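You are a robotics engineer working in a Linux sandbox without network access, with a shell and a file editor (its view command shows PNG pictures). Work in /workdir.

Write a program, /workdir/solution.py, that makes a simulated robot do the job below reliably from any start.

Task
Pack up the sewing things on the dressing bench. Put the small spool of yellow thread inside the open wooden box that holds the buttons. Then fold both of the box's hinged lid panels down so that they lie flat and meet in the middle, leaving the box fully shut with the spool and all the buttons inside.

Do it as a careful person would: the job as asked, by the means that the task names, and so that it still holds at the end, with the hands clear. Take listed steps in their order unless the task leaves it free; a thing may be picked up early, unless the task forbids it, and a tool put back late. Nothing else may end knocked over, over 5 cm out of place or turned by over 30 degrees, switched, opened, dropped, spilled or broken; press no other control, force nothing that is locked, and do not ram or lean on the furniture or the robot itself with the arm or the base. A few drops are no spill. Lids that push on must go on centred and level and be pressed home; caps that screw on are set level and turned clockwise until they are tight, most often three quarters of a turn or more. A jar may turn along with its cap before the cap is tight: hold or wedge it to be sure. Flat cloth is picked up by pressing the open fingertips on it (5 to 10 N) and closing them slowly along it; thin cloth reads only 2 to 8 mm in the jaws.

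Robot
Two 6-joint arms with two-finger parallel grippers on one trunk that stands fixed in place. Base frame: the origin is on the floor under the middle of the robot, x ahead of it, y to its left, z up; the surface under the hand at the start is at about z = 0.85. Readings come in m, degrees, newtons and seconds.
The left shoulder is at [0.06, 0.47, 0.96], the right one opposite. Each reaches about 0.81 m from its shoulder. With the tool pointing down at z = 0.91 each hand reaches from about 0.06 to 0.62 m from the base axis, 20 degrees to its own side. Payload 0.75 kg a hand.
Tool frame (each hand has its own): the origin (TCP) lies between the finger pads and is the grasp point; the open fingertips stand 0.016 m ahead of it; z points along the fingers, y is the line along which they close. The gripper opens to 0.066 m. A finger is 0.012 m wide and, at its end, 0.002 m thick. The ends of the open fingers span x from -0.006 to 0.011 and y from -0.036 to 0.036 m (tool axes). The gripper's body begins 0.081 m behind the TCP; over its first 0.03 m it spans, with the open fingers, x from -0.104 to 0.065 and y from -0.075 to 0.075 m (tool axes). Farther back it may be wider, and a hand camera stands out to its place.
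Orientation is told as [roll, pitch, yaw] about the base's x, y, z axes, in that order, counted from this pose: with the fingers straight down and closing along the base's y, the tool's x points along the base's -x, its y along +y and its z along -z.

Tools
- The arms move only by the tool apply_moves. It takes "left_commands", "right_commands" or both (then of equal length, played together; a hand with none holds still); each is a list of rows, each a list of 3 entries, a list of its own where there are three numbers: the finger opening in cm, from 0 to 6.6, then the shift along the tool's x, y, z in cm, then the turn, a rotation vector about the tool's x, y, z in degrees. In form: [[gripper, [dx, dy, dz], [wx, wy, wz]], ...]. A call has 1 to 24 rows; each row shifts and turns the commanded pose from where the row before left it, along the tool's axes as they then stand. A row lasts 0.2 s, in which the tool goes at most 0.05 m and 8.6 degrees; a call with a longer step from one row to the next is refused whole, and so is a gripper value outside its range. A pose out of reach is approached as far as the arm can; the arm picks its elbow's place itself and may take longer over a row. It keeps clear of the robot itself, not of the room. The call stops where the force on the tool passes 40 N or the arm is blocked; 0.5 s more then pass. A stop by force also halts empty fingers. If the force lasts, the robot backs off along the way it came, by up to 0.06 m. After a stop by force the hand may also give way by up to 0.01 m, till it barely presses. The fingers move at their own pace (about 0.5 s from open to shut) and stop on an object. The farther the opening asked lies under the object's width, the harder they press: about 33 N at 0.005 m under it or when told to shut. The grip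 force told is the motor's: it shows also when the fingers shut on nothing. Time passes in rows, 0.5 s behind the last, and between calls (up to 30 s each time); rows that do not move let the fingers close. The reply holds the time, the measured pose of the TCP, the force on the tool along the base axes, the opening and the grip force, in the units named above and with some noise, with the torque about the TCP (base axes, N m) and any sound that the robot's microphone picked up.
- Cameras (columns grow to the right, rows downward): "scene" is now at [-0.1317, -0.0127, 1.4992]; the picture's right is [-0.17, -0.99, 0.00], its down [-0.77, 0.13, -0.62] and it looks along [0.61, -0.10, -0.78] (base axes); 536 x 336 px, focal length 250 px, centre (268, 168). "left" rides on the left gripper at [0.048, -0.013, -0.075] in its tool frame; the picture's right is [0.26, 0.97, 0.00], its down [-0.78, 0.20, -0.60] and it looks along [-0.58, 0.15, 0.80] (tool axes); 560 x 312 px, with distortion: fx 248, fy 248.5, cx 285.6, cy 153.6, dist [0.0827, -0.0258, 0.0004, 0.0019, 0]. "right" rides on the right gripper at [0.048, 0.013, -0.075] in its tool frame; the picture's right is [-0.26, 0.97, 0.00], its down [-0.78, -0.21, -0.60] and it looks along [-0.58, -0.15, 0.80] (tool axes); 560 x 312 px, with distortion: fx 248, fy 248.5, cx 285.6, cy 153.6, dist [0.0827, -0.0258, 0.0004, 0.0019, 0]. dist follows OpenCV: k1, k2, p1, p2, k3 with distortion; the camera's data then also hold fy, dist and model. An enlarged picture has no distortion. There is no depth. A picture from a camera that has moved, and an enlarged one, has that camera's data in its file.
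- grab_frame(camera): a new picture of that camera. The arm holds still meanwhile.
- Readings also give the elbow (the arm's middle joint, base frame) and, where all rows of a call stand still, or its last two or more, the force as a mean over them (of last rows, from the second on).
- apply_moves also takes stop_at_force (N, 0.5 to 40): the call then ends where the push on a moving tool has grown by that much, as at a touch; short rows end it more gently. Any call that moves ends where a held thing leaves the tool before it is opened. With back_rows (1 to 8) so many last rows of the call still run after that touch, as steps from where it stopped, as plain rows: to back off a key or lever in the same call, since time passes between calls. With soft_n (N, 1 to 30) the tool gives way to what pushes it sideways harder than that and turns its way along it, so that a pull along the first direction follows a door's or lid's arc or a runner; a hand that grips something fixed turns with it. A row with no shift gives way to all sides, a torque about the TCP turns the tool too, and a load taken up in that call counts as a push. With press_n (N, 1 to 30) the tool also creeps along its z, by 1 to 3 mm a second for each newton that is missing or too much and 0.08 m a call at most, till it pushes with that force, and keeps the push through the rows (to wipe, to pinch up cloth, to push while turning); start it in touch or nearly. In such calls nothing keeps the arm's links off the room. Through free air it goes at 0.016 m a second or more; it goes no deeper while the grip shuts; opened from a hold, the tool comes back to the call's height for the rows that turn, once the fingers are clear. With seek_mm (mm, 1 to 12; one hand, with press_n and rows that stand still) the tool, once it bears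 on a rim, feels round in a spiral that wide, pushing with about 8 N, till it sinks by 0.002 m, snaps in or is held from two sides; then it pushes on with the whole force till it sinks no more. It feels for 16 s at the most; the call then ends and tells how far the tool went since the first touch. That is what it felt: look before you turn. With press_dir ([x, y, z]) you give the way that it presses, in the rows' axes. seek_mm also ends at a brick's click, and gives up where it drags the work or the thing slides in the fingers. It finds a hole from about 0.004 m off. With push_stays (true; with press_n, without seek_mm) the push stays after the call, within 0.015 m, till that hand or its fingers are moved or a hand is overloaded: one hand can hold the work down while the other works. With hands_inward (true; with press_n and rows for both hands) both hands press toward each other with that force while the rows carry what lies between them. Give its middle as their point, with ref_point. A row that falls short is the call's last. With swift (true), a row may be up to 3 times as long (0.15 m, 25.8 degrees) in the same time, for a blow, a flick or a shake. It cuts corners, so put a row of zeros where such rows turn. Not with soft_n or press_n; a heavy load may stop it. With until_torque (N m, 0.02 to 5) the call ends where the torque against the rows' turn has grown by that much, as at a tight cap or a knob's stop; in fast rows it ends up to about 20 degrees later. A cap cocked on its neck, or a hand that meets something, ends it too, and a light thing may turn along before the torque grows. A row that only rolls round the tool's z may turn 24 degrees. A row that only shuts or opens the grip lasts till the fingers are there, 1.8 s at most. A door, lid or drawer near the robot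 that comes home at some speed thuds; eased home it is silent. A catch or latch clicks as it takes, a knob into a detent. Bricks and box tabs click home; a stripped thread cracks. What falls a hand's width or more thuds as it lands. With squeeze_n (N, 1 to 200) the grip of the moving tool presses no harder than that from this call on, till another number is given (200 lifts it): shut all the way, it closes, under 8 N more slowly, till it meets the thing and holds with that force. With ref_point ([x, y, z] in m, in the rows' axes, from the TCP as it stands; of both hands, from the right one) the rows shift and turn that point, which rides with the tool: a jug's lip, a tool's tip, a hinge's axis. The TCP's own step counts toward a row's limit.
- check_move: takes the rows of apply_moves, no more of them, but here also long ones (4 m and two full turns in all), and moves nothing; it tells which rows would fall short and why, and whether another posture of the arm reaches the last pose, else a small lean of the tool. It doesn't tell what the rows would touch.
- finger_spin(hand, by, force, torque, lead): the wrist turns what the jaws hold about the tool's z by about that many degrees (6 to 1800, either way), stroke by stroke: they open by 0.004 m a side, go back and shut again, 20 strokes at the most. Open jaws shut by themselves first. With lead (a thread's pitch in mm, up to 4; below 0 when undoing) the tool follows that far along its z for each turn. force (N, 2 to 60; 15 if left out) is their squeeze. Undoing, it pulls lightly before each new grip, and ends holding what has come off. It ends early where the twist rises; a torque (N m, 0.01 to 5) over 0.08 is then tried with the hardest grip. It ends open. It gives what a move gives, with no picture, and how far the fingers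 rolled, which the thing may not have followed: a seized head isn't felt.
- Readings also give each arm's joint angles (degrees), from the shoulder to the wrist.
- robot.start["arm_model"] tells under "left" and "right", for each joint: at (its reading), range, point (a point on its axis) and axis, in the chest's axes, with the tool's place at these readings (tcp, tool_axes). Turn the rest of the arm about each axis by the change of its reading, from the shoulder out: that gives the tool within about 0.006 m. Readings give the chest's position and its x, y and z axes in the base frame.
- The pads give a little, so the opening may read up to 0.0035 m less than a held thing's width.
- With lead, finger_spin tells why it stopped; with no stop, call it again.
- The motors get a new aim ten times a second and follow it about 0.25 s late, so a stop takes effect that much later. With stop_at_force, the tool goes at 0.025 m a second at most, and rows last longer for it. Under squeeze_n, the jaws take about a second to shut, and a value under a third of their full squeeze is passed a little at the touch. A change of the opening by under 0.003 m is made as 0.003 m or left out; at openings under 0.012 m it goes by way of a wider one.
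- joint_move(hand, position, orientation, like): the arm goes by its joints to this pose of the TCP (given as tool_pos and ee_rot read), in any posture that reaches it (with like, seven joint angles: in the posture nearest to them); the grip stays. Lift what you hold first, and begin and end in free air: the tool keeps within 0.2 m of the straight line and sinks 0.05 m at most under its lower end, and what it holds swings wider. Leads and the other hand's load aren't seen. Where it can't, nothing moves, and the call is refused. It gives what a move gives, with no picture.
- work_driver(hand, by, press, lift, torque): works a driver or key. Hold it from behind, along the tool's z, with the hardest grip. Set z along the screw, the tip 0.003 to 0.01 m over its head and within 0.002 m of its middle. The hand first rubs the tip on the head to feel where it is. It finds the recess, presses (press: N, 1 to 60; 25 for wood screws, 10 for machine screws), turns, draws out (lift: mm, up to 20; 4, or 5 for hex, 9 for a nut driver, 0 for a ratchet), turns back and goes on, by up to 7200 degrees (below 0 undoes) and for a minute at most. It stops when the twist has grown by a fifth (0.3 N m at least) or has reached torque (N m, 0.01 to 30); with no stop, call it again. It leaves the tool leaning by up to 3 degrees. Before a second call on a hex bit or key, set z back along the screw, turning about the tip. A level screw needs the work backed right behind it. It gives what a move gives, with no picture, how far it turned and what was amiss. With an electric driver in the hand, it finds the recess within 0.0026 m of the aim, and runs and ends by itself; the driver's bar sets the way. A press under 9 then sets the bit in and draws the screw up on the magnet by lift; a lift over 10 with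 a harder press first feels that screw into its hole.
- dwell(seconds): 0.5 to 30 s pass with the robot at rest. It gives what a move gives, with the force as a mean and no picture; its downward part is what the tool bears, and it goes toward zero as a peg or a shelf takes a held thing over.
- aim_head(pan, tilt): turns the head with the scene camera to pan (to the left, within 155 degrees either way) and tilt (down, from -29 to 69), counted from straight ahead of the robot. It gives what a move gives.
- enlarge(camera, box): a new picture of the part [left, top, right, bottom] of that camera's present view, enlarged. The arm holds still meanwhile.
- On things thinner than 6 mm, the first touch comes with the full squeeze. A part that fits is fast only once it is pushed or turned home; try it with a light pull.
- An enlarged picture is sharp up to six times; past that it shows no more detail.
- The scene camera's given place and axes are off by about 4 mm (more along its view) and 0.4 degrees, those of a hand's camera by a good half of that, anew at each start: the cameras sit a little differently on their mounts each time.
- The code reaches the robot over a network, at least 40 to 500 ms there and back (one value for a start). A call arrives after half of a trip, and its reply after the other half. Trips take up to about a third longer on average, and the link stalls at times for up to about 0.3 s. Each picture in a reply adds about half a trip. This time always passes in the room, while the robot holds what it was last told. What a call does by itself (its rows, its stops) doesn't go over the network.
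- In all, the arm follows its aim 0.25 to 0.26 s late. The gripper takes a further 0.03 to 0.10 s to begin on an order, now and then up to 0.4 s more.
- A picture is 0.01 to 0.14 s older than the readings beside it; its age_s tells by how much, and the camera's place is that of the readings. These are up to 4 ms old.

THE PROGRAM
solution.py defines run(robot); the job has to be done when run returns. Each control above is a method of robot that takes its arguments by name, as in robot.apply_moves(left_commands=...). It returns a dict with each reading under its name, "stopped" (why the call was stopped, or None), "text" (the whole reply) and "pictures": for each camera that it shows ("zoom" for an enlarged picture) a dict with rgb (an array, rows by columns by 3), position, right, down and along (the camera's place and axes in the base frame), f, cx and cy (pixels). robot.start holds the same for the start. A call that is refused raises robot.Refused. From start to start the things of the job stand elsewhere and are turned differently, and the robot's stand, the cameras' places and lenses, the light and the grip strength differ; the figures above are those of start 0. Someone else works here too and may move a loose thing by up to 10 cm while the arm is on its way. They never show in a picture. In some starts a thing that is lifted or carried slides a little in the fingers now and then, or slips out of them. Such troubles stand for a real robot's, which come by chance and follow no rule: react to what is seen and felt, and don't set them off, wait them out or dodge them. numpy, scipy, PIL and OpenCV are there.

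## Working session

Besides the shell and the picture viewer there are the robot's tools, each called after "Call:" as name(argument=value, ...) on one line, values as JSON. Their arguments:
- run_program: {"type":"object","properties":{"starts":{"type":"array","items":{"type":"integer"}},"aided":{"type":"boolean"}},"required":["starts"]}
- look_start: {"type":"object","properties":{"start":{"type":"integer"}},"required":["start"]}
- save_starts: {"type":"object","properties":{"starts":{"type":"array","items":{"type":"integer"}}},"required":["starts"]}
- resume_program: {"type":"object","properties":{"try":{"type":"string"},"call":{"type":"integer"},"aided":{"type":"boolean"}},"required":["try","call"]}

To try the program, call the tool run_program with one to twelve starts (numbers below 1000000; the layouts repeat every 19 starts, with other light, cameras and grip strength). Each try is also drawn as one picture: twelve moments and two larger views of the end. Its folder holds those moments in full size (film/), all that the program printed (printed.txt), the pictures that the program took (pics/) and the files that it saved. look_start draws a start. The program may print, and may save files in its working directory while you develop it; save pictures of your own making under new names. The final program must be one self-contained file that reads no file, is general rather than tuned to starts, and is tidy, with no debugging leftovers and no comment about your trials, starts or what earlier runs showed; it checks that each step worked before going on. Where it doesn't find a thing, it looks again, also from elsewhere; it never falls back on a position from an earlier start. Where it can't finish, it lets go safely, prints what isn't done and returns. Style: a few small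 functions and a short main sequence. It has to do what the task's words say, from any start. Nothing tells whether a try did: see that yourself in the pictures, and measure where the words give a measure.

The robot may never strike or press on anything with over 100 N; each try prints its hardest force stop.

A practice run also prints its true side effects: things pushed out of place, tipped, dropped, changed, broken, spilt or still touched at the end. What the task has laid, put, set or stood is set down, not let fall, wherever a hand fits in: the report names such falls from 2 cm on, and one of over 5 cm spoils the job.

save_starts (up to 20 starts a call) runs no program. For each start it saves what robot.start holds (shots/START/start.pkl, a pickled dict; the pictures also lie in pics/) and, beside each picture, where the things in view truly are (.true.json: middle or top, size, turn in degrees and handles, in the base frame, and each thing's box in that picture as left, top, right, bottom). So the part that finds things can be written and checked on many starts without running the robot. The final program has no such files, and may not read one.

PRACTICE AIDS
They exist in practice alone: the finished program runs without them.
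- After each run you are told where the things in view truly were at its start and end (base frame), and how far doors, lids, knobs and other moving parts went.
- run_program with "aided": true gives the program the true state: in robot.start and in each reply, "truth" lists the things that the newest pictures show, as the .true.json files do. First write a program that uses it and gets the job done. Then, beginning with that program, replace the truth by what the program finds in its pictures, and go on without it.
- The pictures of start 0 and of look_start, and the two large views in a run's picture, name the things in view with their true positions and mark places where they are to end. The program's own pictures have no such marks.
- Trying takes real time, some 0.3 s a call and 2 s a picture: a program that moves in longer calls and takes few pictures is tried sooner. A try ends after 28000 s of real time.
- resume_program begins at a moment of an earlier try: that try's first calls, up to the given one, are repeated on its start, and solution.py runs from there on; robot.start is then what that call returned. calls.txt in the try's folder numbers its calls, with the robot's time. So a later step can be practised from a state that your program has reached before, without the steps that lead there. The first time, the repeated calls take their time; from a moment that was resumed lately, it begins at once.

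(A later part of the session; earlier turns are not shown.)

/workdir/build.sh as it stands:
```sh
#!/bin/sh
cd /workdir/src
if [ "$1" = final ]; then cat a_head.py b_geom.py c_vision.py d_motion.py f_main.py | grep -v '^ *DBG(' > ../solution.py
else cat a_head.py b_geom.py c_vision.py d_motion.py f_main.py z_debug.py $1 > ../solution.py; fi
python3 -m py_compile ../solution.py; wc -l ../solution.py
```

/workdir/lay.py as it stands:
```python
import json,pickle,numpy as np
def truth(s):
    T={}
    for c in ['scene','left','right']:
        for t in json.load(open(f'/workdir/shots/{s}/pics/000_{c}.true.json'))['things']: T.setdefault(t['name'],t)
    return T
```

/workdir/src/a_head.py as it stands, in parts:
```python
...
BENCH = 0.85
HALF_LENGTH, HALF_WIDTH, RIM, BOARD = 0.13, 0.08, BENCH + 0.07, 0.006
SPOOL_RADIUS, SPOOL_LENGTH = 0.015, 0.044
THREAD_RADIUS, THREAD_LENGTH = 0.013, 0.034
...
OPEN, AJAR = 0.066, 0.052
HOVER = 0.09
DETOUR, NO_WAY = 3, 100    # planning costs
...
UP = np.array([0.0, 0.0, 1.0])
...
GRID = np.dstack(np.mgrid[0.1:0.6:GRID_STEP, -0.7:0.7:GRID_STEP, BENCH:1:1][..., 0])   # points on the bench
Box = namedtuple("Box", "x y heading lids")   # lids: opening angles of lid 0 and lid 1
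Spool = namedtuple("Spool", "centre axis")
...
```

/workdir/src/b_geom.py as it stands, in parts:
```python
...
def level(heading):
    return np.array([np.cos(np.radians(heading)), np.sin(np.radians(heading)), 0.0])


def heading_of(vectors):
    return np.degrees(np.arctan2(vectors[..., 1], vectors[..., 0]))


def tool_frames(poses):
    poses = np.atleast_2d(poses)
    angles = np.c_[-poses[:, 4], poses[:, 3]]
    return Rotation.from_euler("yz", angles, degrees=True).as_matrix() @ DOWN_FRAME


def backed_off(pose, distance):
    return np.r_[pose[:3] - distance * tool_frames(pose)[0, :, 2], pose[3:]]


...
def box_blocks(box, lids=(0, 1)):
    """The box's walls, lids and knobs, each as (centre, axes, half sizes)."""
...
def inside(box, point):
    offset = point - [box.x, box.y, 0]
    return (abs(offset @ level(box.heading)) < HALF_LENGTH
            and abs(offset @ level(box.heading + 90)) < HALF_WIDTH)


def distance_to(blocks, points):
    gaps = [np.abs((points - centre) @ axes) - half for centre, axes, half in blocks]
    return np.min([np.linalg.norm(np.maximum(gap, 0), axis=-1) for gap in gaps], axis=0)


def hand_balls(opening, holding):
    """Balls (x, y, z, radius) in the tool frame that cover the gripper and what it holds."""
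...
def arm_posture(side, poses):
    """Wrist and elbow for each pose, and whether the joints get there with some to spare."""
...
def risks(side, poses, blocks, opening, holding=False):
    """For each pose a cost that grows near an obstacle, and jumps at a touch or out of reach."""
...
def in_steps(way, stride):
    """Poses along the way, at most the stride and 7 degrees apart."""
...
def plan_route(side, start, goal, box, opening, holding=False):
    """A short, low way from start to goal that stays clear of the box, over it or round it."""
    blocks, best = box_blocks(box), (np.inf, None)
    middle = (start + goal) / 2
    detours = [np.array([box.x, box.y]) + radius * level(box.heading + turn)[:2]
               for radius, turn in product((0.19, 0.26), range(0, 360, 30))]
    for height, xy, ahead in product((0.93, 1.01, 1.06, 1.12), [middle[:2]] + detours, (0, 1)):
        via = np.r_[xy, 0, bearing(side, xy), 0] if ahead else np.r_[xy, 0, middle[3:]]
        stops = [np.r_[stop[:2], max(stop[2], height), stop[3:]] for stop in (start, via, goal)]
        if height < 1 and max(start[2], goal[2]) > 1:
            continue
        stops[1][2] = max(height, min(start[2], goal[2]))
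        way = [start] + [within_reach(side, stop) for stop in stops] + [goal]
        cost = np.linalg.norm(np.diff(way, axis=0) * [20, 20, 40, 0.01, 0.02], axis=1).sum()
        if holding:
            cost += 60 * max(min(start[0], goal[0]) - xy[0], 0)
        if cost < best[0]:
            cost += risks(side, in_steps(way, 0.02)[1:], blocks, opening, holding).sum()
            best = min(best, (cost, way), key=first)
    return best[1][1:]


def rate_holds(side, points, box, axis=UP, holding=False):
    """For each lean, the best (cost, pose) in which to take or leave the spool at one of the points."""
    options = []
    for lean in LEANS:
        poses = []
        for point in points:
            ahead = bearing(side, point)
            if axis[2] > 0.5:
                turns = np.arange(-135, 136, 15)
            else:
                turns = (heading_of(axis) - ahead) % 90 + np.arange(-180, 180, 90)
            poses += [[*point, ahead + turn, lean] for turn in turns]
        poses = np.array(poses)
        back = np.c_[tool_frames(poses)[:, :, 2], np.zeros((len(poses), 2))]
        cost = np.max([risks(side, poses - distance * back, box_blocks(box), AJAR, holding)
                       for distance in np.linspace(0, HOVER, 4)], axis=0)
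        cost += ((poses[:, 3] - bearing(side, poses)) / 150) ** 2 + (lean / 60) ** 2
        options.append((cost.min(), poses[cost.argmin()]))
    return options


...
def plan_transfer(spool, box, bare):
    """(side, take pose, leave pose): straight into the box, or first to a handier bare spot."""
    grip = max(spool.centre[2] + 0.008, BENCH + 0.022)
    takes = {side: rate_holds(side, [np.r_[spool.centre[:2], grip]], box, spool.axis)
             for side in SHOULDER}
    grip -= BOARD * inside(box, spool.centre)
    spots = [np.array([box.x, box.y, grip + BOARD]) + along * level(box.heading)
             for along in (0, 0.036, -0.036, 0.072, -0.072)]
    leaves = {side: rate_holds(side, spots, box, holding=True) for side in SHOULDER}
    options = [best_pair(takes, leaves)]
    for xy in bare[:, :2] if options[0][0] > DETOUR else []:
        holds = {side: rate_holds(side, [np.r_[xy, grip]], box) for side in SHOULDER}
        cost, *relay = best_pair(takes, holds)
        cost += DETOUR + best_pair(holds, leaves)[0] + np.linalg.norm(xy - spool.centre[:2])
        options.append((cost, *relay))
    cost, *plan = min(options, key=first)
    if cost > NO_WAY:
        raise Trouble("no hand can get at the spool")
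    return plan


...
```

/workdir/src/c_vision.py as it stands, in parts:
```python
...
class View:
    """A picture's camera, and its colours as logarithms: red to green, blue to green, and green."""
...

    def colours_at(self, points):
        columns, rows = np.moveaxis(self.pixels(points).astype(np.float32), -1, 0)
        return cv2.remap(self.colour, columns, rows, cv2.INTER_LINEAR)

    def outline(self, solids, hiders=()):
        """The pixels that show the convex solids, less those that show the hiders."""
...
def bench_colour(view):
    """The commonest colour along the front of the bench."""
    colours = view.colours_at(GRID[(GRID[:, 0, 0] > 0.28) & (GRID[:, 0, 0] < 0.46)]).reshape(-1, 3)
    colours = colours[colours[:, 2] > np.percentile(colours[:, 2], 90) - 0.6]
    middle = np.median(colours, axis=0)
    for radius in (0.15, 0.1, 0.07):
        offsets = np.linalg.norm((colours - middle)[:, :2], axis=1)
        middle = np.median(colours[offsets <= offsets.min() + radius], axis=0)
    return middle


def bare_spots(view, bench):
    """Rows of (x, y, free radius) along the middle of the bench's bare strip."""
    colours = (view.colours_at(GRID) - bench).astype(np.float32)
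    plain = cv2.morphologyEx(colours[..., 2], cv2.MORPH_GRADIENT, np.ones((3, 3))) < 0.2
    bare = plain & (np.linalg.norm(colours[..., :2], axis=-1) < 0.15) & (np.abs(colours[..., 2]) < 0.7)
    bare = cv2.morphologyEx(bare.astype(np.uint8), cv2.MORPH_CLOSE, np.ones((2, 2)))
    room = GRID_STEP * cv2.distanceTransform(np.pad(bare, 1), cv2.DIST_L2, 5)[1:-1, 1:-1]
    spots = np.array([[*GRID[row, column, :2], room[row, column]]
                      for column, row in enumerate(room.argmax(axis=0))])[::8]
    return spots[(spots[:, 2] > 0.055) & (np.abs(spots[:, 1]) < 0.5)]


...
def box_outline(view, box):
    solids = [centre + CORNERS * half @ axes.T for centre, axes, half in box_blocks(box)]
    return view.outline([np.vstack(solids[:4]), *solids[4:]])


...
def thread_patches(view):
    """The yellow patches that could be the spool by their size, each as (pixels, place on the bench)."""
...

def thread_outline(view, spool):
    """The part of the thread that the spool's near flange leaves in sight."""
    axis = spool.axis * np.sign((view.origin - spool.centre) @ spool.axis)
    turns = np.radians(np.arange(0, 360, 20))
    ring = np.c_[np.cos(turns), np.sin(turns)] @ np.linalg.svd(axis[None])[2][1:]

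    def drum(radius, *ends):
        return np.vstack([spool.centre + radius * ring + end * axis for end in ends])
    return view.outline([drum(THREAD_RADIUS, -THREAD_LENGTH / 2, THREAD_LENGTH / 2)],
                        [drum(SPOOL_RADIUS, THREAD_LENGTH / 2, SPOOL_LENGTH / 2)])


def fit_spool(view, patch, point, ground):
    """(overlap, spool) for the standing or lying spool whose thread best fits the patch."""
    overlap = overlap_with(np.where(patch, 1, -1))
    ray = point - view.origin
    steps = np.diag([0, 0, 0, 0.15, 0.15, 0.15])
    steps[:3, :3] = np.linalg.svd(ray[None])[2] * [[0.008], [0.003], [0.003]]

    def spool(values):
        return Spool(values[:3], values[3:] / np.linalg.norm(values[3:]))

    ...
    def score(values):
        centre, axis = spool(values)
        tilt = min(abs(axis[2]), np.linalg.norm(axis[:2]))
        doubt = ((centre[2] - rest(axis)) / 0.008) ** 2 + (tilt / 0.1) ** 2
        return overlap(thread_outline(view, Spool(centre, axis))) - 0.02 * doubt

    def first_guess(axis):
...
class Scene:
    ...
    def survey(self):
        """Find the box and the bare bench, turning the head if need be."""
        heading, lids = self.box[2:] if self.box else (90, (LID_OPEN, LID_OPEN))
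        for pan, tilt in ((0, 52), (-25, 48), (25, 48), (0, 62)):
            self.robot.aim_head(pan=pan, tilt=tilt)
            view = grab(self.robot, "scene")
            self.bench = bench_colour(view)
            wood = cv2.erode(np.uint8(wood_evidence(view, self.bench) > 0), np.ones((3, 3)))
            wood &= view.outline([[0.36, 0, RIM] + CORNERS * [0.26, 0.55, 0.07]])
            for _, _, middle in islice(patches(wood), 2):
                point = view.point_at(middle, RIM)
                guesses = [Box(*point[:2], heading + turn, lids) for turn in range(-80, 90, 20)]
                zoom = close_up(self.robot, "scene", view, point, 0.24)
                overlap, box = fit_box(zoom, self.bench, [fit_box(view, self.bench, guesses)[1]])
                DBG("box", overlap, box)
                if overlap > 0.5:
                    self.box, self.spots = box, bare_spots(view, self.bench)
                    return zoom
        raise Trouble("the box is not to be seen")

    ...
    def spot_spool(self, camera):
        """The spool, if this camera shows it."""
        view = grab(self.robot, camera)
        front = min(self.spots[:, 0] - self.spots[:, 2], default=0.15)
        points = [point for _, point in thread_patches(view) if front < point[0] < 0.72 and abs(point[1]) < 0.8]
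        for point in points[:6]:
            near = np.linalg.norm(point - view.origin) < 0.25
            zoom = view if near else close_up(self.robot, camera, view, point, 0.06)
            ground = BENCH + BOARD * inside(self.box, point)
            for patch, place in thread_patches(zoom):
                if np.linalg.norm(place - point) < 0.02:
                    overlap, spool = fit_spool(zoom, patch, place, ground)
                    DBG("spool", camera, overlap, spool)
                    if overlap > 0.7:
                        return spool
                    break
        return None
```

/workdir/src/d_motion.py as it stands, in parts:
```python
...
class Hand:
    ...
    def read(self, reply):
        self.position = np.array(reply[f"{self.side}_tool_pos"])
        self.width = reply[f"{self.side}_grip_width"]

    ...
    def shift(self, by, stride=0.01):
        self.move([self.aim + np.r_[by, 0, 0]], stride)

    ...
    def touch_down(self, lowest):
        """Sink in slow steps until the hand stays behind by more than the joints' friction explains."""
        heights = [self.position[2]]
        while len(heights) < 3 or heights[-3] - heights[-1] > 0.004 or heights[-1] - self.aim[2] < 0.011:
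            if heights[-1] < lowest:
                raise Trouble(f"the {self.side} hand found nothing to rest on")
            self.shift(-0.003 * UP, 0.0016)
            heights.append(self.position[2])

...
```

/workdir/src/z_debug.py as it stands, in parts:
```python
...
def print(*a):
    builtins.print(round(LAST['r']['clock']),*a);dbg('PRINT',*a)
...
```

```bash
cd /workdir && cat > tg.py <<'EOF'
import sys,time,pickle,glob
exec(''.join(open(f'src/{f}.py').read() for f in('a_head','b_geom','c_vision')))
ims=[]
for a in sys.argv[1:]:
    r,i=a.split(':');p=pickle.load(open(f'runs/{r}/log.pkl','rb'))[int(i)][1];im=p['rgb'][...,::-1].copy()
    for patch,pt in thread_patches(View(p)):
        cs,_=cv2.findContours(patch.astype(np.uint8),cv2.RETR_LIST,cv2.CHAIN_APPROX_NONE);cv2.drawContours(im,cs,-1,(0,255,0))
    ims.append(cv2.resize(im,(560,312)))
while len(ims)%3 and len(ims)>3: ims.append(ims[0]*0)
cv2.imwrite('pics/a.png',np.vstack([np.hstack(ims[i:i+3]) for i in range(0,len(ims),3)]))
EOF
python3 tg.py 012_start0:7 012_start0:8 012_start10:12; awk '$1>28 && $1<44' runs/012_start1/dbg.txt | tr -s ' ' | cut -c1-110;  awk '$1>54 && $1<73' runs/012_start4/dbg.txt | tr -s ' ' | cut -c1-130;  awk '$1>29 && $1<44' runs/012_start2/dbg.txt | tr -s ' ' | cut -c1-110
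```

```text
 29.1 r [ 0.283 0.084 0.969 84.028 26. ] lag [-1. -0. 8.] w 0.0275 F [0.8, 3.7, 6.1] 
29.1 #6 check 0.828 0.821 [ 0.306 0.054 103.125 100. 100. ] err [-3.1 -5.5 2.1]
 30.8 r [ 0.286 0.106 0.916 84.028 26. ] lag [ 0. -5. 2.] w 0.0275 F [-9.1, -19.8, -0.3] 
 31.6 r [ 0.286 0.111 0.922 84.028 26. ] lag [ 1. -2. 3.] w 0.0275 F [-8.9, -22.5, -2.6] 
 32.4 r [ 0.285 0.108 0.921 84.028 26. ] lag [ 1. -0. 2.] w 0.0275 F [3.5, 8.9, 5.2] 
 33.1 r [ 0.285 0.107 0.922 84.028 26. ] lag [ 0. -1. -4.] w 0.0275 F [5.7, 13.5, 4.0] 
 34.5 r [ 0.287 0.124 0.901 84.028 26. ] lag [ 0. -4. 3.] w 0.0275 F [-9.5, -22.5, -1.3] 
 35.5 r [ 0.287 0.124 0.898 84.028 26. ] lag [ 1. -2. 4.] w 0.0275 F [-5.2, -13.9, 2.4] 
 36.4 r [ 0.287 0.124 0.895 84.028 26. ] lag [ 1. -1. 6.] w 0.0275 F [0.1, -2.0, 5.0] 
 37.4 r [ 0.287 0.124 0.892 84.028 26. ] lag [ 2. -1. 7.] w 0.0275 F [2.7, 3.8, 6.3] 
 38.4 r [ 0.287 0.124 0.889 84.028 26. ] lag [ 2. -1. 7.] w 0.0275 F [1.8, 4.3, 6.1] 
 39.4 r [ 0.287 0.124 0.886 84.028 26. ] lag [ 2. -0. 9.] w 0.0275 F [3.1, 3.2, 8.5] 
 40.3 r [ 0.287 0.124 0.883 84.028 26. ] lag [ 3. 1. 11.] w 0.0275 F [3.0, 6.3, 9.6] 
 41.1 r [ 0.287 0.124 0.886 84.028 26. ] lag [3. 1. 8.] w 0.0275 F [-0.6, -6.0, 6.0] 
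 42.9 r [ 0.287 0.124 0.886 84.028 26. ] lag [3. 1. 8.] w 0.0525 F [-2.8, -5.3, -2.0] 
42.9 #6 set down [0.002 0.001 0.006]
 54.9 l [ 0.228 0.108 1.031 -65.058 0. ] lag [ 1. 3. -2.] w 0.0 F [-7.1, 15.5, -7.3] 
54.9 #10 check 0.874 0.873 [ 0.3 -0.1 98.375 100. 100. ] err [-3.6 -1.6 1.4]
 60.5 l [ 0.251 -0.066 0.981 -70.392 10. ] lag [ 2. 3. -5.] w 0.0 F [-8.7, 25.3, -5.9] 
 61.5 l [ 0.252 -0.072 0.966 -70.512 10. ] lag [ 3. 2. -2.] w 0.0 F [-4.5, 11.5, -0.4] 
 62.6 l [ 0.252 -0.072 0.963 -70.512 10. ] lag [ 3. 1. -3.] w 0.0 F [4.6, -10.4, 6.6] 
 63.6 l [ 0.252 -0.072 0.96 -70.512 10. ] lag [ 3. 1. -6.] w 0.0 F [5.2, -12.3, 6.5] 
 64.7 l [ 0.252 -0.072 0.957 -70.512 10. ] lag [ 2. 1. -6.] w 0.0 F [3.7, -12.2, 6.3] 
 65.7 l [ 0.252 -0.072 0.954 -70.512 10. ] lag [ 2. 1. -6.] w 0.0 F [3.7, -12.1, 7.4] 
 66.7 l [ 0.252 -0.072 0.951 -70.512 10. ] lag [ 2. 1. -5.] w 0.0 F [7.8, -21.4, 13.8] ['heard: thud']
 67.6 l [ 0.252 -0.072 0.948 -70.512 10. ] lag [ 2. 1. -2.] w 0.0 F [7.2, -19.9, 15.2] 
 68.6 l [ 0.252 -0.072 0.945 -70.512 10. ] lag [2. 1. 1.] w 0.0 F [7.6, -20.1, 15.9] 
 69.6 l [ 0.252 -0.072 0.942 -70.512 10. ] lag [2. 1. 4.] w 0.0 F [6.1, -18.0, 18.4] 
 70.6 l [ 0.252 -0.072 0.939 -70.512 10. ] lag [2. 0. 7.] w 0.0 F [4.9, -16.9, 19.4] 
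 71.6 l [ 0.252 -0.072 0.936 -70.512 10. ] lag [ 2. 0. 10.] w 0.0 F [5.1, -15.1, 20.0] 
 72.6 l [ 0.252 -0.072 0.933 -70.512 10. ] lag [ 2. 0. 13.] w 0.0 F [4.6, -15.1, 22.0] 
72.6 #10 lid down 0.005
 30.8 r [ 0.376 -0.057 0.927 37.696 0. ] lag [-0. 0. 6.] w 0.0283 F [1.5, 2.7, 5.3] 
 31.6 r [ 0.376 -0.057 0.924 37.696 0. ] lag [0. 1. 7.] w 0.0283 F [1.1, 1.3, 5.3] 
 33.1 r [ 0.376 -0.057 0.898 37.696 0. ] lag [0. 1. 7.] w 0.0283 F [2.8, 2.8, 6.2] 
 34.1 r [ 0.376 -0.057 0.895 37.696 0. ] lag [1. 2. 6.] w 0.0283 F [1.8, 2.8, 5.4] 
 35.1 r [ 0.376 -0.057 0.892 37.696 0. ] lag [1. 2. 7.] w 0.0283 F [2.3, 2.9, 6.2] 
 36.1 r [ 0.376 -0.057 0.889 37.696 0. ] lag [0. 1. 6.] w 0.0283 F [-0.9, -0.6, 4.8] 
 37.1 r [ 0.376 -0.057 0.886 37.696 0. ] lag [1. 2. 6.] w 0.0283 F [1.3, 0.7, 6.2] 
 38.0 r [ 0.376 -0.057 0.883 37.696 0. ] lag [1. 2. 6.] w 0.0283 F [1.5, 2.9, 6.3] 
 39.0 r [ 0.376 -0.057 0.88 37.696 0. ] lag [1. 2. 8.] w 0.0283 F [8.8, 12.6, 13.2] 
 40.0 r [ 0.376 -0.057 0.877 37.696 0. ] lag [ 1. 2. 11.] w 0.0283 F [5.7, 6.4, 13.7] 
 41.0 r [ 0.376 -0.057 0.874 37.696 0. ] lag [ 2. 2. 13.] w 0.0283 F [7.7, 9.5, 17.8] 
 41.9 r [ 0.376 -0.057 0.877 37.696 0. ] lag [ 2. 2. 10.] w 0.0283 F [1.0, 1.5, 10.9] 
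 43.3 r [ 0.376 -0.057 0.877 37.696 0. ] lag [1. 1. 5.] w 0.0524 F [2.1, 1.4, 5.2] 
43.3 #6 set down [ 0.001 0.001 -0.008]
```

View /workdir/pics/a.png

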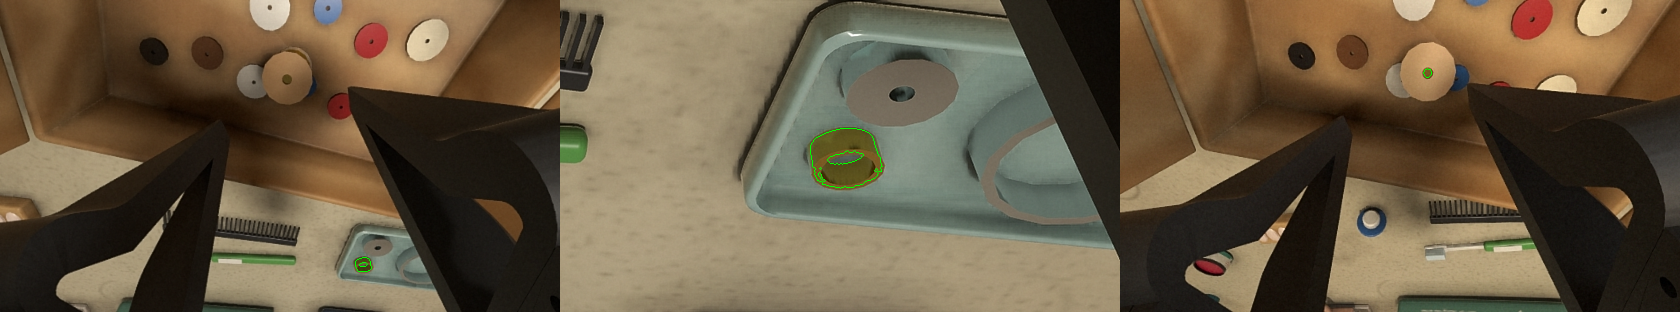

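```bash
cd /workdir && cat > tt.py <<'EOF'
import sys,pickle
for r in sys.argv[1:]:
    last=None
    for i,(c,p,T) in enumerate(pickle.load(open(f'runs/{r}/log.pkl','rb'))):
        if 'button box' in T:
            b=T['button box'];now=(b['centre'][:2],b['yaw'],[T[k]['now'] if k in T else None for k in('button box right lid','button box left lid')])
            if now!=last and None not in now[2]: print(r,i,c,now);last=now
EOF
python3 tt.py 012_start1 012_start4;  awk '$1>18 && $1<30 || $1>42 && $1<58' runs/012_start1/dbg.txt | tr -s ' ' | cut -c1-110
```

```text
012_start1 0 scene ([0.309, 0.059], 101.0, [100.0, 100.0])
012_start1 7 right ([0.305, 0.058], 103.0, [100.0, 100.0])
012_start1 11 scene ([0.305, 0.058], 103.0, [-0.0, 100.0])
012_start1 14 scene ([0.305, 0.058], 103.0, [-0.0, -0.0])
012_start4 0 scene ([0.304, -0.098], 98.0, [100.0, 100.0])
012_start4 7 right ([0.304, -0.098], 97.0, [100.0, 100.0])
012_start4 11 scene ([0.304, -0.098], 97.0, [-0.0, 100.0])
012_start4 14 scene ([0.304, -0.098], 97.0, [-0.0, -0.0])
 18.3 r [ 0.291 -0.177 0.88 37.486 26. ] lag [-2. -2. -1.] w 0.0518 F [-3.4, -6.3, -3.6] 
 19.0 r [ 0.292 -0.175 0.883 37.486 26. ] lag [-2. -3. -3.] w 0.0518 F [-1.0, -4.6, -6.8] 
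19.0 #5 spool right 0.964 [ 0.292 -0.178 0.875 0. 0. 1. ] err [-0. -6. 3.] tilt 0 -114.0
 20.0 r [ 0.294 -0.174 0.886 37.486 26. ] lag [-3. -2. -3.] w 0.0518 F [-4.0, -3.9, -5.4] 
 21.4 r [ 0.294 -0.174 0.886 37.486 26. ] lag [-1. -2. -2.] w 0.0282 F [-0.7, -3.8, 0.3] 
 23.5 r [ 0.26 -0.202 0.964 37.486 26. ] lag [-1. -2. -6.] w 0.0282 F [3.4, 2.2, -8.7] 
 29.1 r [ 0.283 0.084 0.969 84.028 26. ] lag [-1. -0. 8.] w 0.0275 F [0.8, 3.7, 6.1] 
29.1 #6 check 0.828 0.821 [ 0.306 0.054 103.125 100. 100. ] err [-3.1 -5.5 2.1]
 42.9 r [ 0.287 0.124 0.886 84.028 26. ] lag [3. 1. 8.] w 0.0525 F [-2.8, -5.3, -2.0] 
42.9 #6 set down [0.002 0.001 0.006]
 45.0 r [ 0.283 0.084 0.969 84.028 26. ] lag [ -1. 1. -18.] w 0.0525 F [9.9, 22.4, 0.4] 
45.0 #7 spool right 0.898 [0.283 0.124 0.883 0. 0. 1. ] err [ 0. -5. 3.] tilt 8 -57.0
 50.7 r [ 0.28 -0.47 1.15 0. 0. ] lag [-3. -3. -1.] w 0.0525 F [-8.2, 1.6, -10.4] 
51.7 #9 box 0.856 [ 0.3 0.052 103.875 100. 100. ] err [-5.4 -5.8 0.9]
51.7 #9 lid left 0
 54.2 l [0.28 0.47 1.15 0. 0. ] lag [-0. 2. -1.] w 0.0 F [5.5, 0.1, 3.3] 
 56.9 l [ 0.204 0.251 1.031 -56.662 0. ] lag [-1. 5. 1.] w 0.0 F [-4.7, 9.2, -3.8] 
56.9 #10 check 0.861 0.856 [ 0.302 0.053 103.875 100. 100. ] err [-3.4 -4.8 0.9]
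```

```bash
cd /workdir && ls src runs | tr '\n' ' ' && cat > tclear.py <<'EOF'
exec(''.join(open(f'src/{f}.py').read() for f in('a_head','b_geom')))
np.set_printoptions(precision=3,suppress=True,linewidth=200)
def clear(side,pose,box,opening):
    poses=np.array([pose]);wrist,elbow,fine=arm_posture(side,poses);balls=hand_balls(opening,False)
    hand=pose[:3]+balls[:,:3]@tool_frames(poses)[0].T
    names=['wall0','wall1','wall2','wall3','lid0','knob0','lid1','knob1']
    d=[((distance_to([b],hand)-balls[:,3]).min(),n,balls[(distance_to([b],hand)-balls[:,3]).argmin()]) for b,n in zip(box_blocks(box),names)]
    return sorted(d,key=first)[:2]
for pose,box in (([0.288,0.124,0.888,84,26],Box(0.309,0.059,101,(100,100))),([0.291,-0.028,0.886,92.4,35],Box(0.304,-0.098,98,(100,100)))):
    for d in (0,0.04,0.09): print(d,clear('right',backed_off(np.array(pose),d),box,AJAR))
EOF
python3 tclear.py
```

```text
runs: 002_start1 003_start0 004_start0 005_start0 006_start3 006_start6 007_start3 007_start6 010_start0 010_start1 010_start2 010_start3 010_start4 010_start5 011_start3 012_start0 012_start1 012_start10 012_start2 012_start4 012_start8  src: a_head.py b_geom.py c_vision.py d_motion.py e_aided.py f_main.py z_debug.py 0 [(np.float64(0.006790026104522848), 'wall2', array([ 0.015,  0.04 , -0.055,  0.013])), (np.float64(0.03188232684742351), 'lid0', array([-0.085,  0.005, -0.125,  0.028]))]
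0.04 [(np.float64(0.020929792299282716), 'wall2', array([ 0.012,  0.033, -0.021,  0.008])), (np.float64(0.05285608523456603), 'wall3', array([-0.008, -0.031, -0.009,  0.006]))]
0.09 [(np.float64(0.04033455666794243), 'wall2', array([0.009, 0.026, 0.014, 0.003])), (np.float64(0.07322087365959522), 'wall3', array([-0.004, -0.026,  0.014,  0.003]))]
0 [(np.float64(0.013893891327385345), 'wall2', array([ 0.015,  0.04 , -0.055,  0.013])), (np.float64(0.021651113833111538), 'wall3', array([ 0.01 , -0.062, -0.088,  0.017]))]
0.04 [(np.float64(0.025625399803775574), 'wall2', array([ 0.013,  0.035, -0.032,  0.01 ])), (np.float64(0.040526944277283754), 'wall3', array([ 0.013, -0.035, -0.032,  0.01 ]))]
0.09 [(np.float64(0.04320457772698831), 'wall2', array([0.009, 0.026, 0.014, 0.003])), (np.float64(0.05257357242947059), 'lid1', array([ 0.   ,  0.   , -0.17 ,  0.038]))]
```

```bash
cd /workdir && python3 tg.py 012_start1:6 012_start1:7 012_start4:7
```

```text
(no output)
```

View /workdir/pics/a.png

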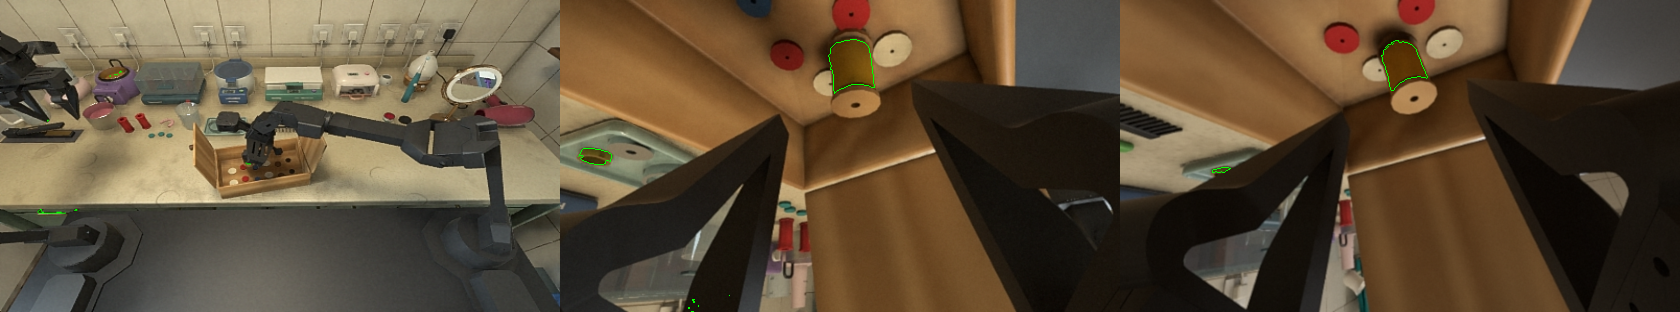

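```bash
cd /workdir && python3 - <<'EOF'
p='/workdir/src/c_vision.py';s=open(p).read()
a=s.index("def thread_outline");b=s.index("def fit_spool")
s=s[:a]+'''def spool_drums(view, spool):
    """Points round the spool's thread, and round the flange that faces the camera."""
    axis = spool.axis * np.sign((view.origin - spool.centre) @ spool.axis)
    turns = np.radians(np.arange(0, 360, 20))
    ring = np.c_[np.cos(turns), np.sin(turns)] @ np.linalg.svd(axis[None])[2][1:]
    return [np.vstack([spool.centre + radius * ring + end * axis / 2 for end in ends])
            for radius, *ends in ((THREAD_RADIUS, -THREAD_LENGTH, THREAD_LENGTH),
                                  (SPOOL_RADIUS, THREAD_LENGTH, SPOOL_LENGTH))]


def thread_outline(view, spool):
    thread, flange = spool_drums(view, spool)
    return view.outline([thread], [flange])


'''+s[b:]
s=s.replace('''    centre, axis = spool(values)
    return best, Spool(centre, UP if abs(axis[2]) > 0.7 else level(heading_of(axis)))''','''    centre, axis = spool(values)
    flange = view.outline(spool_drums(view, spool(values))[1:])
    wooden = cv2.mean(view.colour, flange)[0] > cv2.mean(view.colour, np.uint8(patch))[0] - 0.03
    FL.append(cv2.mean(view.colour, flange)[0] - cv2.mean(view.colour, np.uint8(patch))[0])
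    return best * wooden, Spool(centre, UP if abs(axis[2]) > 0.7 else level(heading_of(axis)))''')
s=s.replace("(tilt / 0.1) ** 2","(tilt / 0.13) ** 2")
open(p,'w').write(s)
p='/workdir/src/b_geom.py';s=open(p).read()
s=s.replace("np.arange(-135, 136, 15)","np.arange(-130, 131, 10)")
open(p,'w').write(s)
p='/workdir/src/d_motion.py';s=open(p).read()
s=s.replace("self.shift(-0.003 * UP, 0.0016)","self.shift(-0.003 * UP, 0.0008)")
open(p,'w').write(s)
EOF
cat > tsp.py <<'EOF'
import sys,time,pickle,glob
FL=[]
exec(''.join(open(f'src/{f}.py').read() for f in('a_head','b_geom','c_vision')))
np.set_printoptions(precision=2,suppress=True,linewidth=200)
good=[];bad=[]
for f in sorted(sum((glob.glob(f'runs/{r}_*/log.pkl') for r in sys.argv[1:]),[])):
  for i,(c,p,T) in enumerate(pickle.load(open(f,'rb'))):
    if c=='scene': continue
    v=View(p);P=np.array(T['thread spool']['centre']) if 'thread spool' in T else None
    for n,(patch,pt) in enumerate(islice(thread_patches(v),3)):
        if not 0.1<pt[0]<0.75: continue
        true=P is not None and np.linalg.norm(pt-P)<0.04
        if true and n: continue
        o,sp=fit_spool(v,patch,pt,BENCH+BOARD*(true and P[2]>0.875))
        (good if true else bad).append((round(o,2),round(FL[-1],2),f[5:-8],i,c,sp.centre))
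print(len(good),len(bad))
print('low');[print(g) for g in sorted(good,key=first)[:8]]
print('flange');[print(g) for g in sorted(good,key=lambda g:g[1])[:4]]
print('false');[print(g) for g in sorted(bad,key=first)[-5:]]
print([ (g[1],g[2],g[3]) for g in bad if g[2]=='012_start0' and g[3]==8])
EOF
python3 tsp.py 011 012
cat > tplan.py <<'EOF'
import time,pickle
exec(''.join(open(f'src/{f}.py').read() for f in('a_head','b_geom','c_vision')))
from lay import truth
np.set_printoptions(precision=2,suppress=True,linewidth=200)
for s in range(19):
    T=truth(s);b=T['button box'];box=Box(*b['centre'][:2],b['yaw'],(100,100));t0=time.time()
    sp=Spool(np.array(T['thread spool']['centre']),UP)
    v=View(pickle.load(open(f'shots/{s}/start.pkl','rb'))['pictures']['scene']);bare=bare_spots(v,bench_colour(v));front=(bare[:,0]-bare[:,2]).min()
    h,a,b=plan_transfer(sp,box,bare);t1=time.time()
    w=plan_route(h,backed_off(a,HOVER),backed_off(b,HOVER),box,0.03,True);P=in_steps([backed_off(a,HOVER)]+w,0.01)
    print(s,h[0],'lean',int(a[4]),'box' if inside(box,b[:3]) else 'relay','front %.2f minx %.2f maxx %.2f maxz %.2f'%(front,P[:,0].min(),P[:,0].max(),P[:,2].max()),'risk',risks(h,P,box_blocks(box),0.03,True).max().round(1),risks(h,np.array([a,b]),box_blocks(box),AJAR).round(1),round(t1-t0,1))
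EOF
python3 tplan.py
```

```text
89 152
low
(np.float64(0.0), -0.09, '012_start0', 12, 'scene+', array([ 0.38, -0.02,  0.88]))
(np.float64(0.0), -0.05, '012_start1', 7, 'right', array([0.28, 0.13, 0.88]))
(np.float64(0.0), -0.12, '012_start10', 14, 'scene+', array([ 0.37, -0.13,  0.88]))
(np.float64(0.0), -0.14, '012_start10', 16, 'scene+', array([ 0.37, -0.13,  0.88]))
(np.float64(0.0), -0.12, '012_start10', 18, 'scene+', array([ 0.37, -0.13,  0.88]))
(np.float64(0.0), -0.07, '012_start10', 21, 'scene+', array([ 0.38, -0.12,  0.87]))
(np.float64(0.0), -0.07, '012_start2', 4, 'right', array([ 0.26, -0.28,  0.88]))
(np.float64(0.0), -0.05, '012_start2', 7, 'right', array([ 0.38, -0.06,  0.88]))
flange
(np.float64(0.0), -0.24, '012_start4', 7, 'right', array([ 0.29, -0.01,  0.87]))
(np.float64(0.0), -0.14, '012_start10', 16, 'scene+', array([ 0.37, -0.13,  0.88]))
(np.float64(0.0), -0.13, '012_start4', 9, 'scene+', array([ 0.29, -0.02,  0.88]))
(np.float64(0.0), -0.12, '012_start10', 14, 'scene+', array([ 0.37, -0.13,  0.88]))
false
(np.float64(0.24), -0.02, '012_start4', 15, 'scene+', array([0.18, 0.24, 0.87]))
(np.float64(0.42), -0.0, '011_start3', 83, 'scene+', array([0.63, 0.21, 0.86]))
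(np.float64(0.43), 0.05, '011_start3', 35, 'scene+', array([0.62, 0.21, 0.86]))
(np.float64(0.47), 0.06, '011_start3', 36, 'scene+', array([0.62, 0.2 , 0.86]))
(np.float64(0.62), 0.13, '012_start8', 15, 'right', array([0.54, 0.09, 0.85]))
[(-0.2, '012_start0', 8)]
0 r lean 0 box front 0.25 minx 0.36 maxx 0.51 maxz 1.01 risk 0.1 [0. 0.] 0.2
1 r lean 26 box front 0.19 minx 0.17 maxx 0.29 maxz 1.01 risk 0.4 [0.6 2.5] 0.8
2 r lean 0 box front 0.20 minx 0.22 maxx 0.38 maxz 1.01 risk 0.6 [0.2 0. ] 0.2
3 r lean 0 box front 0.30 minx 0.41 maxx 0.41 maxz 0.98 risk 100.0 [  0. 100.] 0.5
4 r lean 35 box front 0.20 minx 0.28 maxx 0.31 maxz 1.12 risk 0.5 [1.  1.4] 0.8
5 r lean 0 box front 0.20 minx 0.26 maxx 0.37 maxz 1.01 risk 0.0 [0. 0.] 0.2
6 r lean 44 relay front 0.25 minx 0.34 maxx 0.34 maxz 0.94 risk 0.4 [3.1 0. ] 0.8
7 r lean 0 box front 0.25 minx 0.33 maxx 0.46 maxz 1.01 risk 0.0 [0.  0.3] 0.2
8 r lean 35 relay front 0.21 minx 0.28 maxx 0.36 maxz 0.95 risk 0.0 [0. 0.] 0.8
9 r lean 0 box front 0.19 minx 0.21 maxx 0.38 maxz 1.01 risk 0.0 [0. 0.] 0.2
10 r lean 10 box front 0.21 minx 0.34 maxx 0.51 maxz 1.01 risk 0.4 [1.  0.5] 0.2
11 r lean 18 box front 0.20 minx 0.34 maxx 0.43 maxz 1.01 risk 0.0 [0.  1.9] 0.2
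12 r lean 0 box front 0.20 minx 0.34 maxx 0.58 maxz 1.01 risk 0.8 [0. 0.] 0.2
13 r lean 0 box front 0.21 minx 0.33 maxx 0.33 maxz 1.12 risk 0.0 [0. 0.] 0.2
14 r lean 0 relay front 0.25 minx 0.39 maxx 0.40 maxz 0.97 risk 0.0 [0. 0.] 1.0
15 r lean 18 box front 0.25 minx 0.33 maxx 0.42 maxz 1.01 risk 0.0 [0.  1.9] 0.2
16 r lean 26 box front 0.20 minx 0.19 maxx 0.33 maxz 1.01 risk 0.0 [0.  0.8] 0.2
17 r lean 0 box front 0.20 minx 0.31 maxx 0.36 maxz 1.12 risk 0.0 [0.  0.2] 0.2
18 r lean 0 box front 0.25 minx 0.35 maxx 0.35 maxz 1.01 risk 0.0 [0. 0.] 0.2
```

```bash
cd /workdir && python3 - <<'EOF'
p='/workdir/src/c_vision.py';s=open(p).read()
a=s.index("    flange = view.outline(spool_drums");b=s.index("    return best * wooden")
s=s[:a]+'''    red, blue = cv2.mean(view.colour, view.outline(spool_drums(view, spool(values))[1:]))[:2]
    wooden = red - blue > 0.3
    FL.append(red - blue)
'''+s[b:]
a=s.index("def bare_spots");b=s.index("    bare = cv2.morphologyEx(bare")
s=s[:a]+'''def bare_spots(view, bench, box):
    """Rows of (x, y, free radius) along the middle of the bench's bare strip."""
    red, blue, light = np.moveaxis(view.sample(view.colour - bench, GRID), -1, 0)
    plain = cv2.morphologyEx(light, cv2.MORPH_GRADIENT, np.ones((3, 3))) < 0.2
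    tinted = (np.abs(red - blue - 0.07) > 0.25) | (np.abs(red + 0.6 * blue) > 0.13) | (np.abs(light) > 0.7)
    bare = plain & ~tinted & (view.sample(1 - box_outline(view, box), GRID) > 0)
'''+s[b:]
s=s.replace('''    def colours_at(self, points):''','''    def sample(self, image, points):''').replace("cv2.remap(self.colour, columns","cv2.remap(image, columns")
s=s.replace("view.colours_at(GRID[","view.sample(view.colour, GRID[").replace("bare_spots(view, self.bench)","bare_spots(view, self.bench, box)")
open(p,'w').write(s)
p='/workdir/src/b_geom.py';s=open(p).read()
s=s.replace("if cost > NO_WAY:","if cost >= NO_WAY:").replace("cost += 60 * max(","cost += 200 * max(")
open(p,'w').write(s)
s=open('/workdir/tplan.py').read().replace("bench_colour(v));","bench_colour(v),box);").replace("for s in range(19):","for s in [1,2,3,22,41,9,16,14,33,52,5]:")
open('/workdir/tplan.py','w').write(s)
EOF
python3 tsp.py 011 012 | cut -c1-120; python3 tplan.py
cat > tbare.py <<'EOF'
import sys,time,pickle
exec(''.join(open(f'src/{f}.py').read() for f in('a_head','b_geom','c_vision')))
from lay import truth
ims=[]
for s in [3,22,41,14,33,52,6,25,44,8,27,46,10,16,1,20,39,4,23,42]:
    pic=pickle.load(open(f'shots/{s}/start.pkl','rb'))['pictures']['scene'];b=truth(s)['button box'];box=Box(*b['centre'][:2],b['yaw'],(100,100))
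    v=View(pic);sp=bare_spots(v,bench_colour(v),box)
    im=v.sample(pic['rgb'],GRID)[...,::-1].copy()
    for x,y,r in sp: cv2.circle(im,(int((y+.7)/.005),int((x-.1)/.005)),1,(0,255,0),-1)
    ims.append(im[::-1,::-1])
cv2.imwrite('pics/a.png',np.vstack([np.hstack(ims[i:i+4]) for i in range(0,20,4)]))
EOF
python3 tbare.py
```

```text
89 152
low
(np.float64(0.25), 0.78, '012_start10', 12, 'right', array([ 0.37, -0.11,  0.88]))
(np.float64(0.69), 0.72, '012_start10', 18, 'scene+', array([ 0.37, -0.13,  0.88]))
(np.float64(0.71), 0.89, '012_start10', 21, 'scene+', array([ 0.38, -0.12,  0.87]))
(np.float64(0.73), 0.72, '012_start10', 14, 'scene+', array([ 0.37, -0.13,  0.88]))
(np.float64(0.77), 0.77, '012_start4', 9, 'scene+', array([ 0.29, -0.02,  0.88]))
(np.float64(0.87), 0.73, '012_start10', 16, 'scene+', array([ 0.37, -0.13,  0.88]))
(np.float64(0.87), 0.8, '012_start2', 9, 'scene+', array([ 0.38, -0.05,  0.88]))
(np.float64(0.88), 0.86, '011_start3', 72, 'scene+', array([0.42, 0.17, 0.87]))
flange
(np.float64(0.95), 0.54, '011_start3', 4, 'right', array([ 0.42, -0.38,  0.87]))
(np.float64(0.92), 0.54, '011_start3', 8, 'right', array([ 0.42, -0.39,  0.88]))
(np.float64(0.95), 0.57, '011_start3', 13, 'right', array([ 0.51, -0.41,  0.87]))
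(np.float64(0.92), 0.62, '011_start3', 7, 'right', array([ 0.42, -0.38,  0.88]))
false
(np.float64(0.47), 0.67, '011_start3', 36, 'scene+', array([0.62, 0.2 , 0.86]))
(np.float64(0.53), 0.33, '012_start4', 7, 'right', array([0.51, 0.07, 0.86]))
(np.float64(0.54), 0.41, '011_start3', 22, 'left', array([ 0.32, -0.05,  0.85]))
(np.float64(0.62), 0.74, '012_start8', 15, 'right', array([0.54, 0.09, 0.85]))
(np.float64(0.65), 0.32, '012_start1', 7, 'right', array([0.51, 0.13, 0.86]))
[(0.1, '012_start0', 8)]
1 r lean 26 box front 0.20 minx 0.26 maxx 0.29 maxz 1.12 risk 0.0 [0.6 2.5] 0.8
2 r lean 0 box front 0.20 minx 0.26 maxx 0.38 maxz 1.12 risk 0.6 [0.2 0. ] 0.2
3 r lean 10 relay front 0.30 minx 0.38 maxx 0.40 maxz 0.97 risk 0.0 [0. 0.] 0.6
22 r lean 10 relay front 0.30 minx 0.37 maxx 0.40 maxz 0.97 risk 0.0 [0. 0.] 0.8
41 r lean 10 relay front 0.31 minx 0.38 maxx 0.40 maxz 0.97 risk 0.0 [0. 0.] 0.7
9 r lean 0 box front 0.19 minx 0.32 maxx 0.38 maxz 1.12 risk 0.0 [0. 0.] 0.2
16 r lean 26 box front 0.20 minx 0.26 maxx 0.33 maxz 1.12 risk 0.0 [0.  0.8] 0.2
14 r lean 0 relay front 0.25 minx 0.39 maxx 0.40 maxz 0.97 risk 0.0 [0. 0.] 1.0
33 r lean 0 relay front 0.25 minx 0.39 maxx 0.39 maxz 0.97 risk 0.0 [0. 0.] 1.0
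52 r lean 0 relay front 0.25 minx 0.39 maxx 0.39 maxz 0.97 risk 0.0 [0. 0.] 1.0
5 r lean 0 box front 0.20 minx 0.26 maxx 0.37 maxz 1.01 risk 0.0 [0. 0.] 0.2
```

View /workdir/pics/a.png

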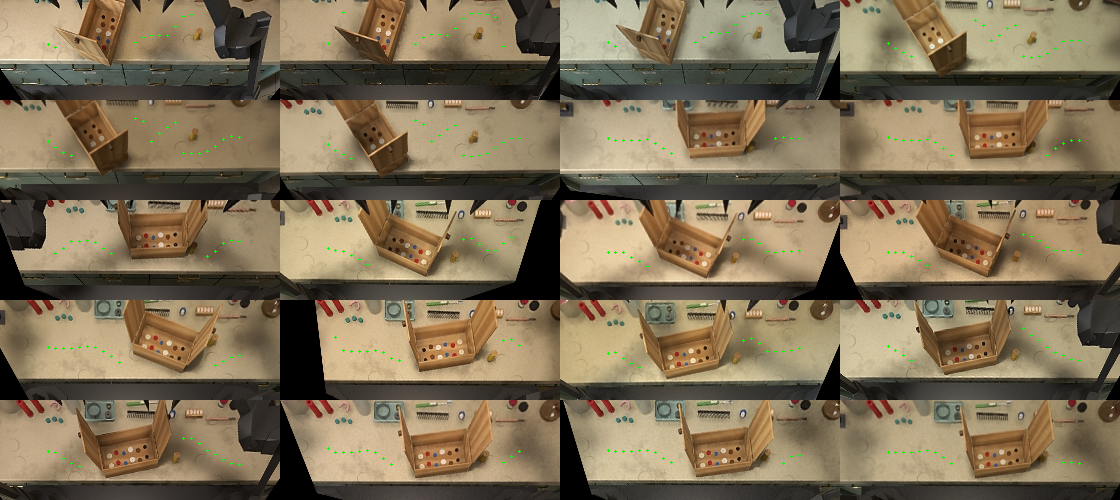

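```bash
cd /workdir && python3 - <<'EOF'
p='/workdir/src/c_vision.py';s=open(p).read()
s=s.replace("    wooden = red - blue > 0.3\n    FL.append(red - blue)\n","    wooden = red - blue > 0.35\n")
s=s.replace('''            ground = BENCH + BOARD * inside(self.box, point)
''','''            ground, enough = (BENCH + BOARD, 0.62) if inside(self.box, point) else (BENCH, 0.77)
''').replace("                    if overlap > 0.7:\n","                    if overlap > enough:\n")
open(p,'w').write(s)
EOF
./build.sh
```

```text
801 ../solution.py
```

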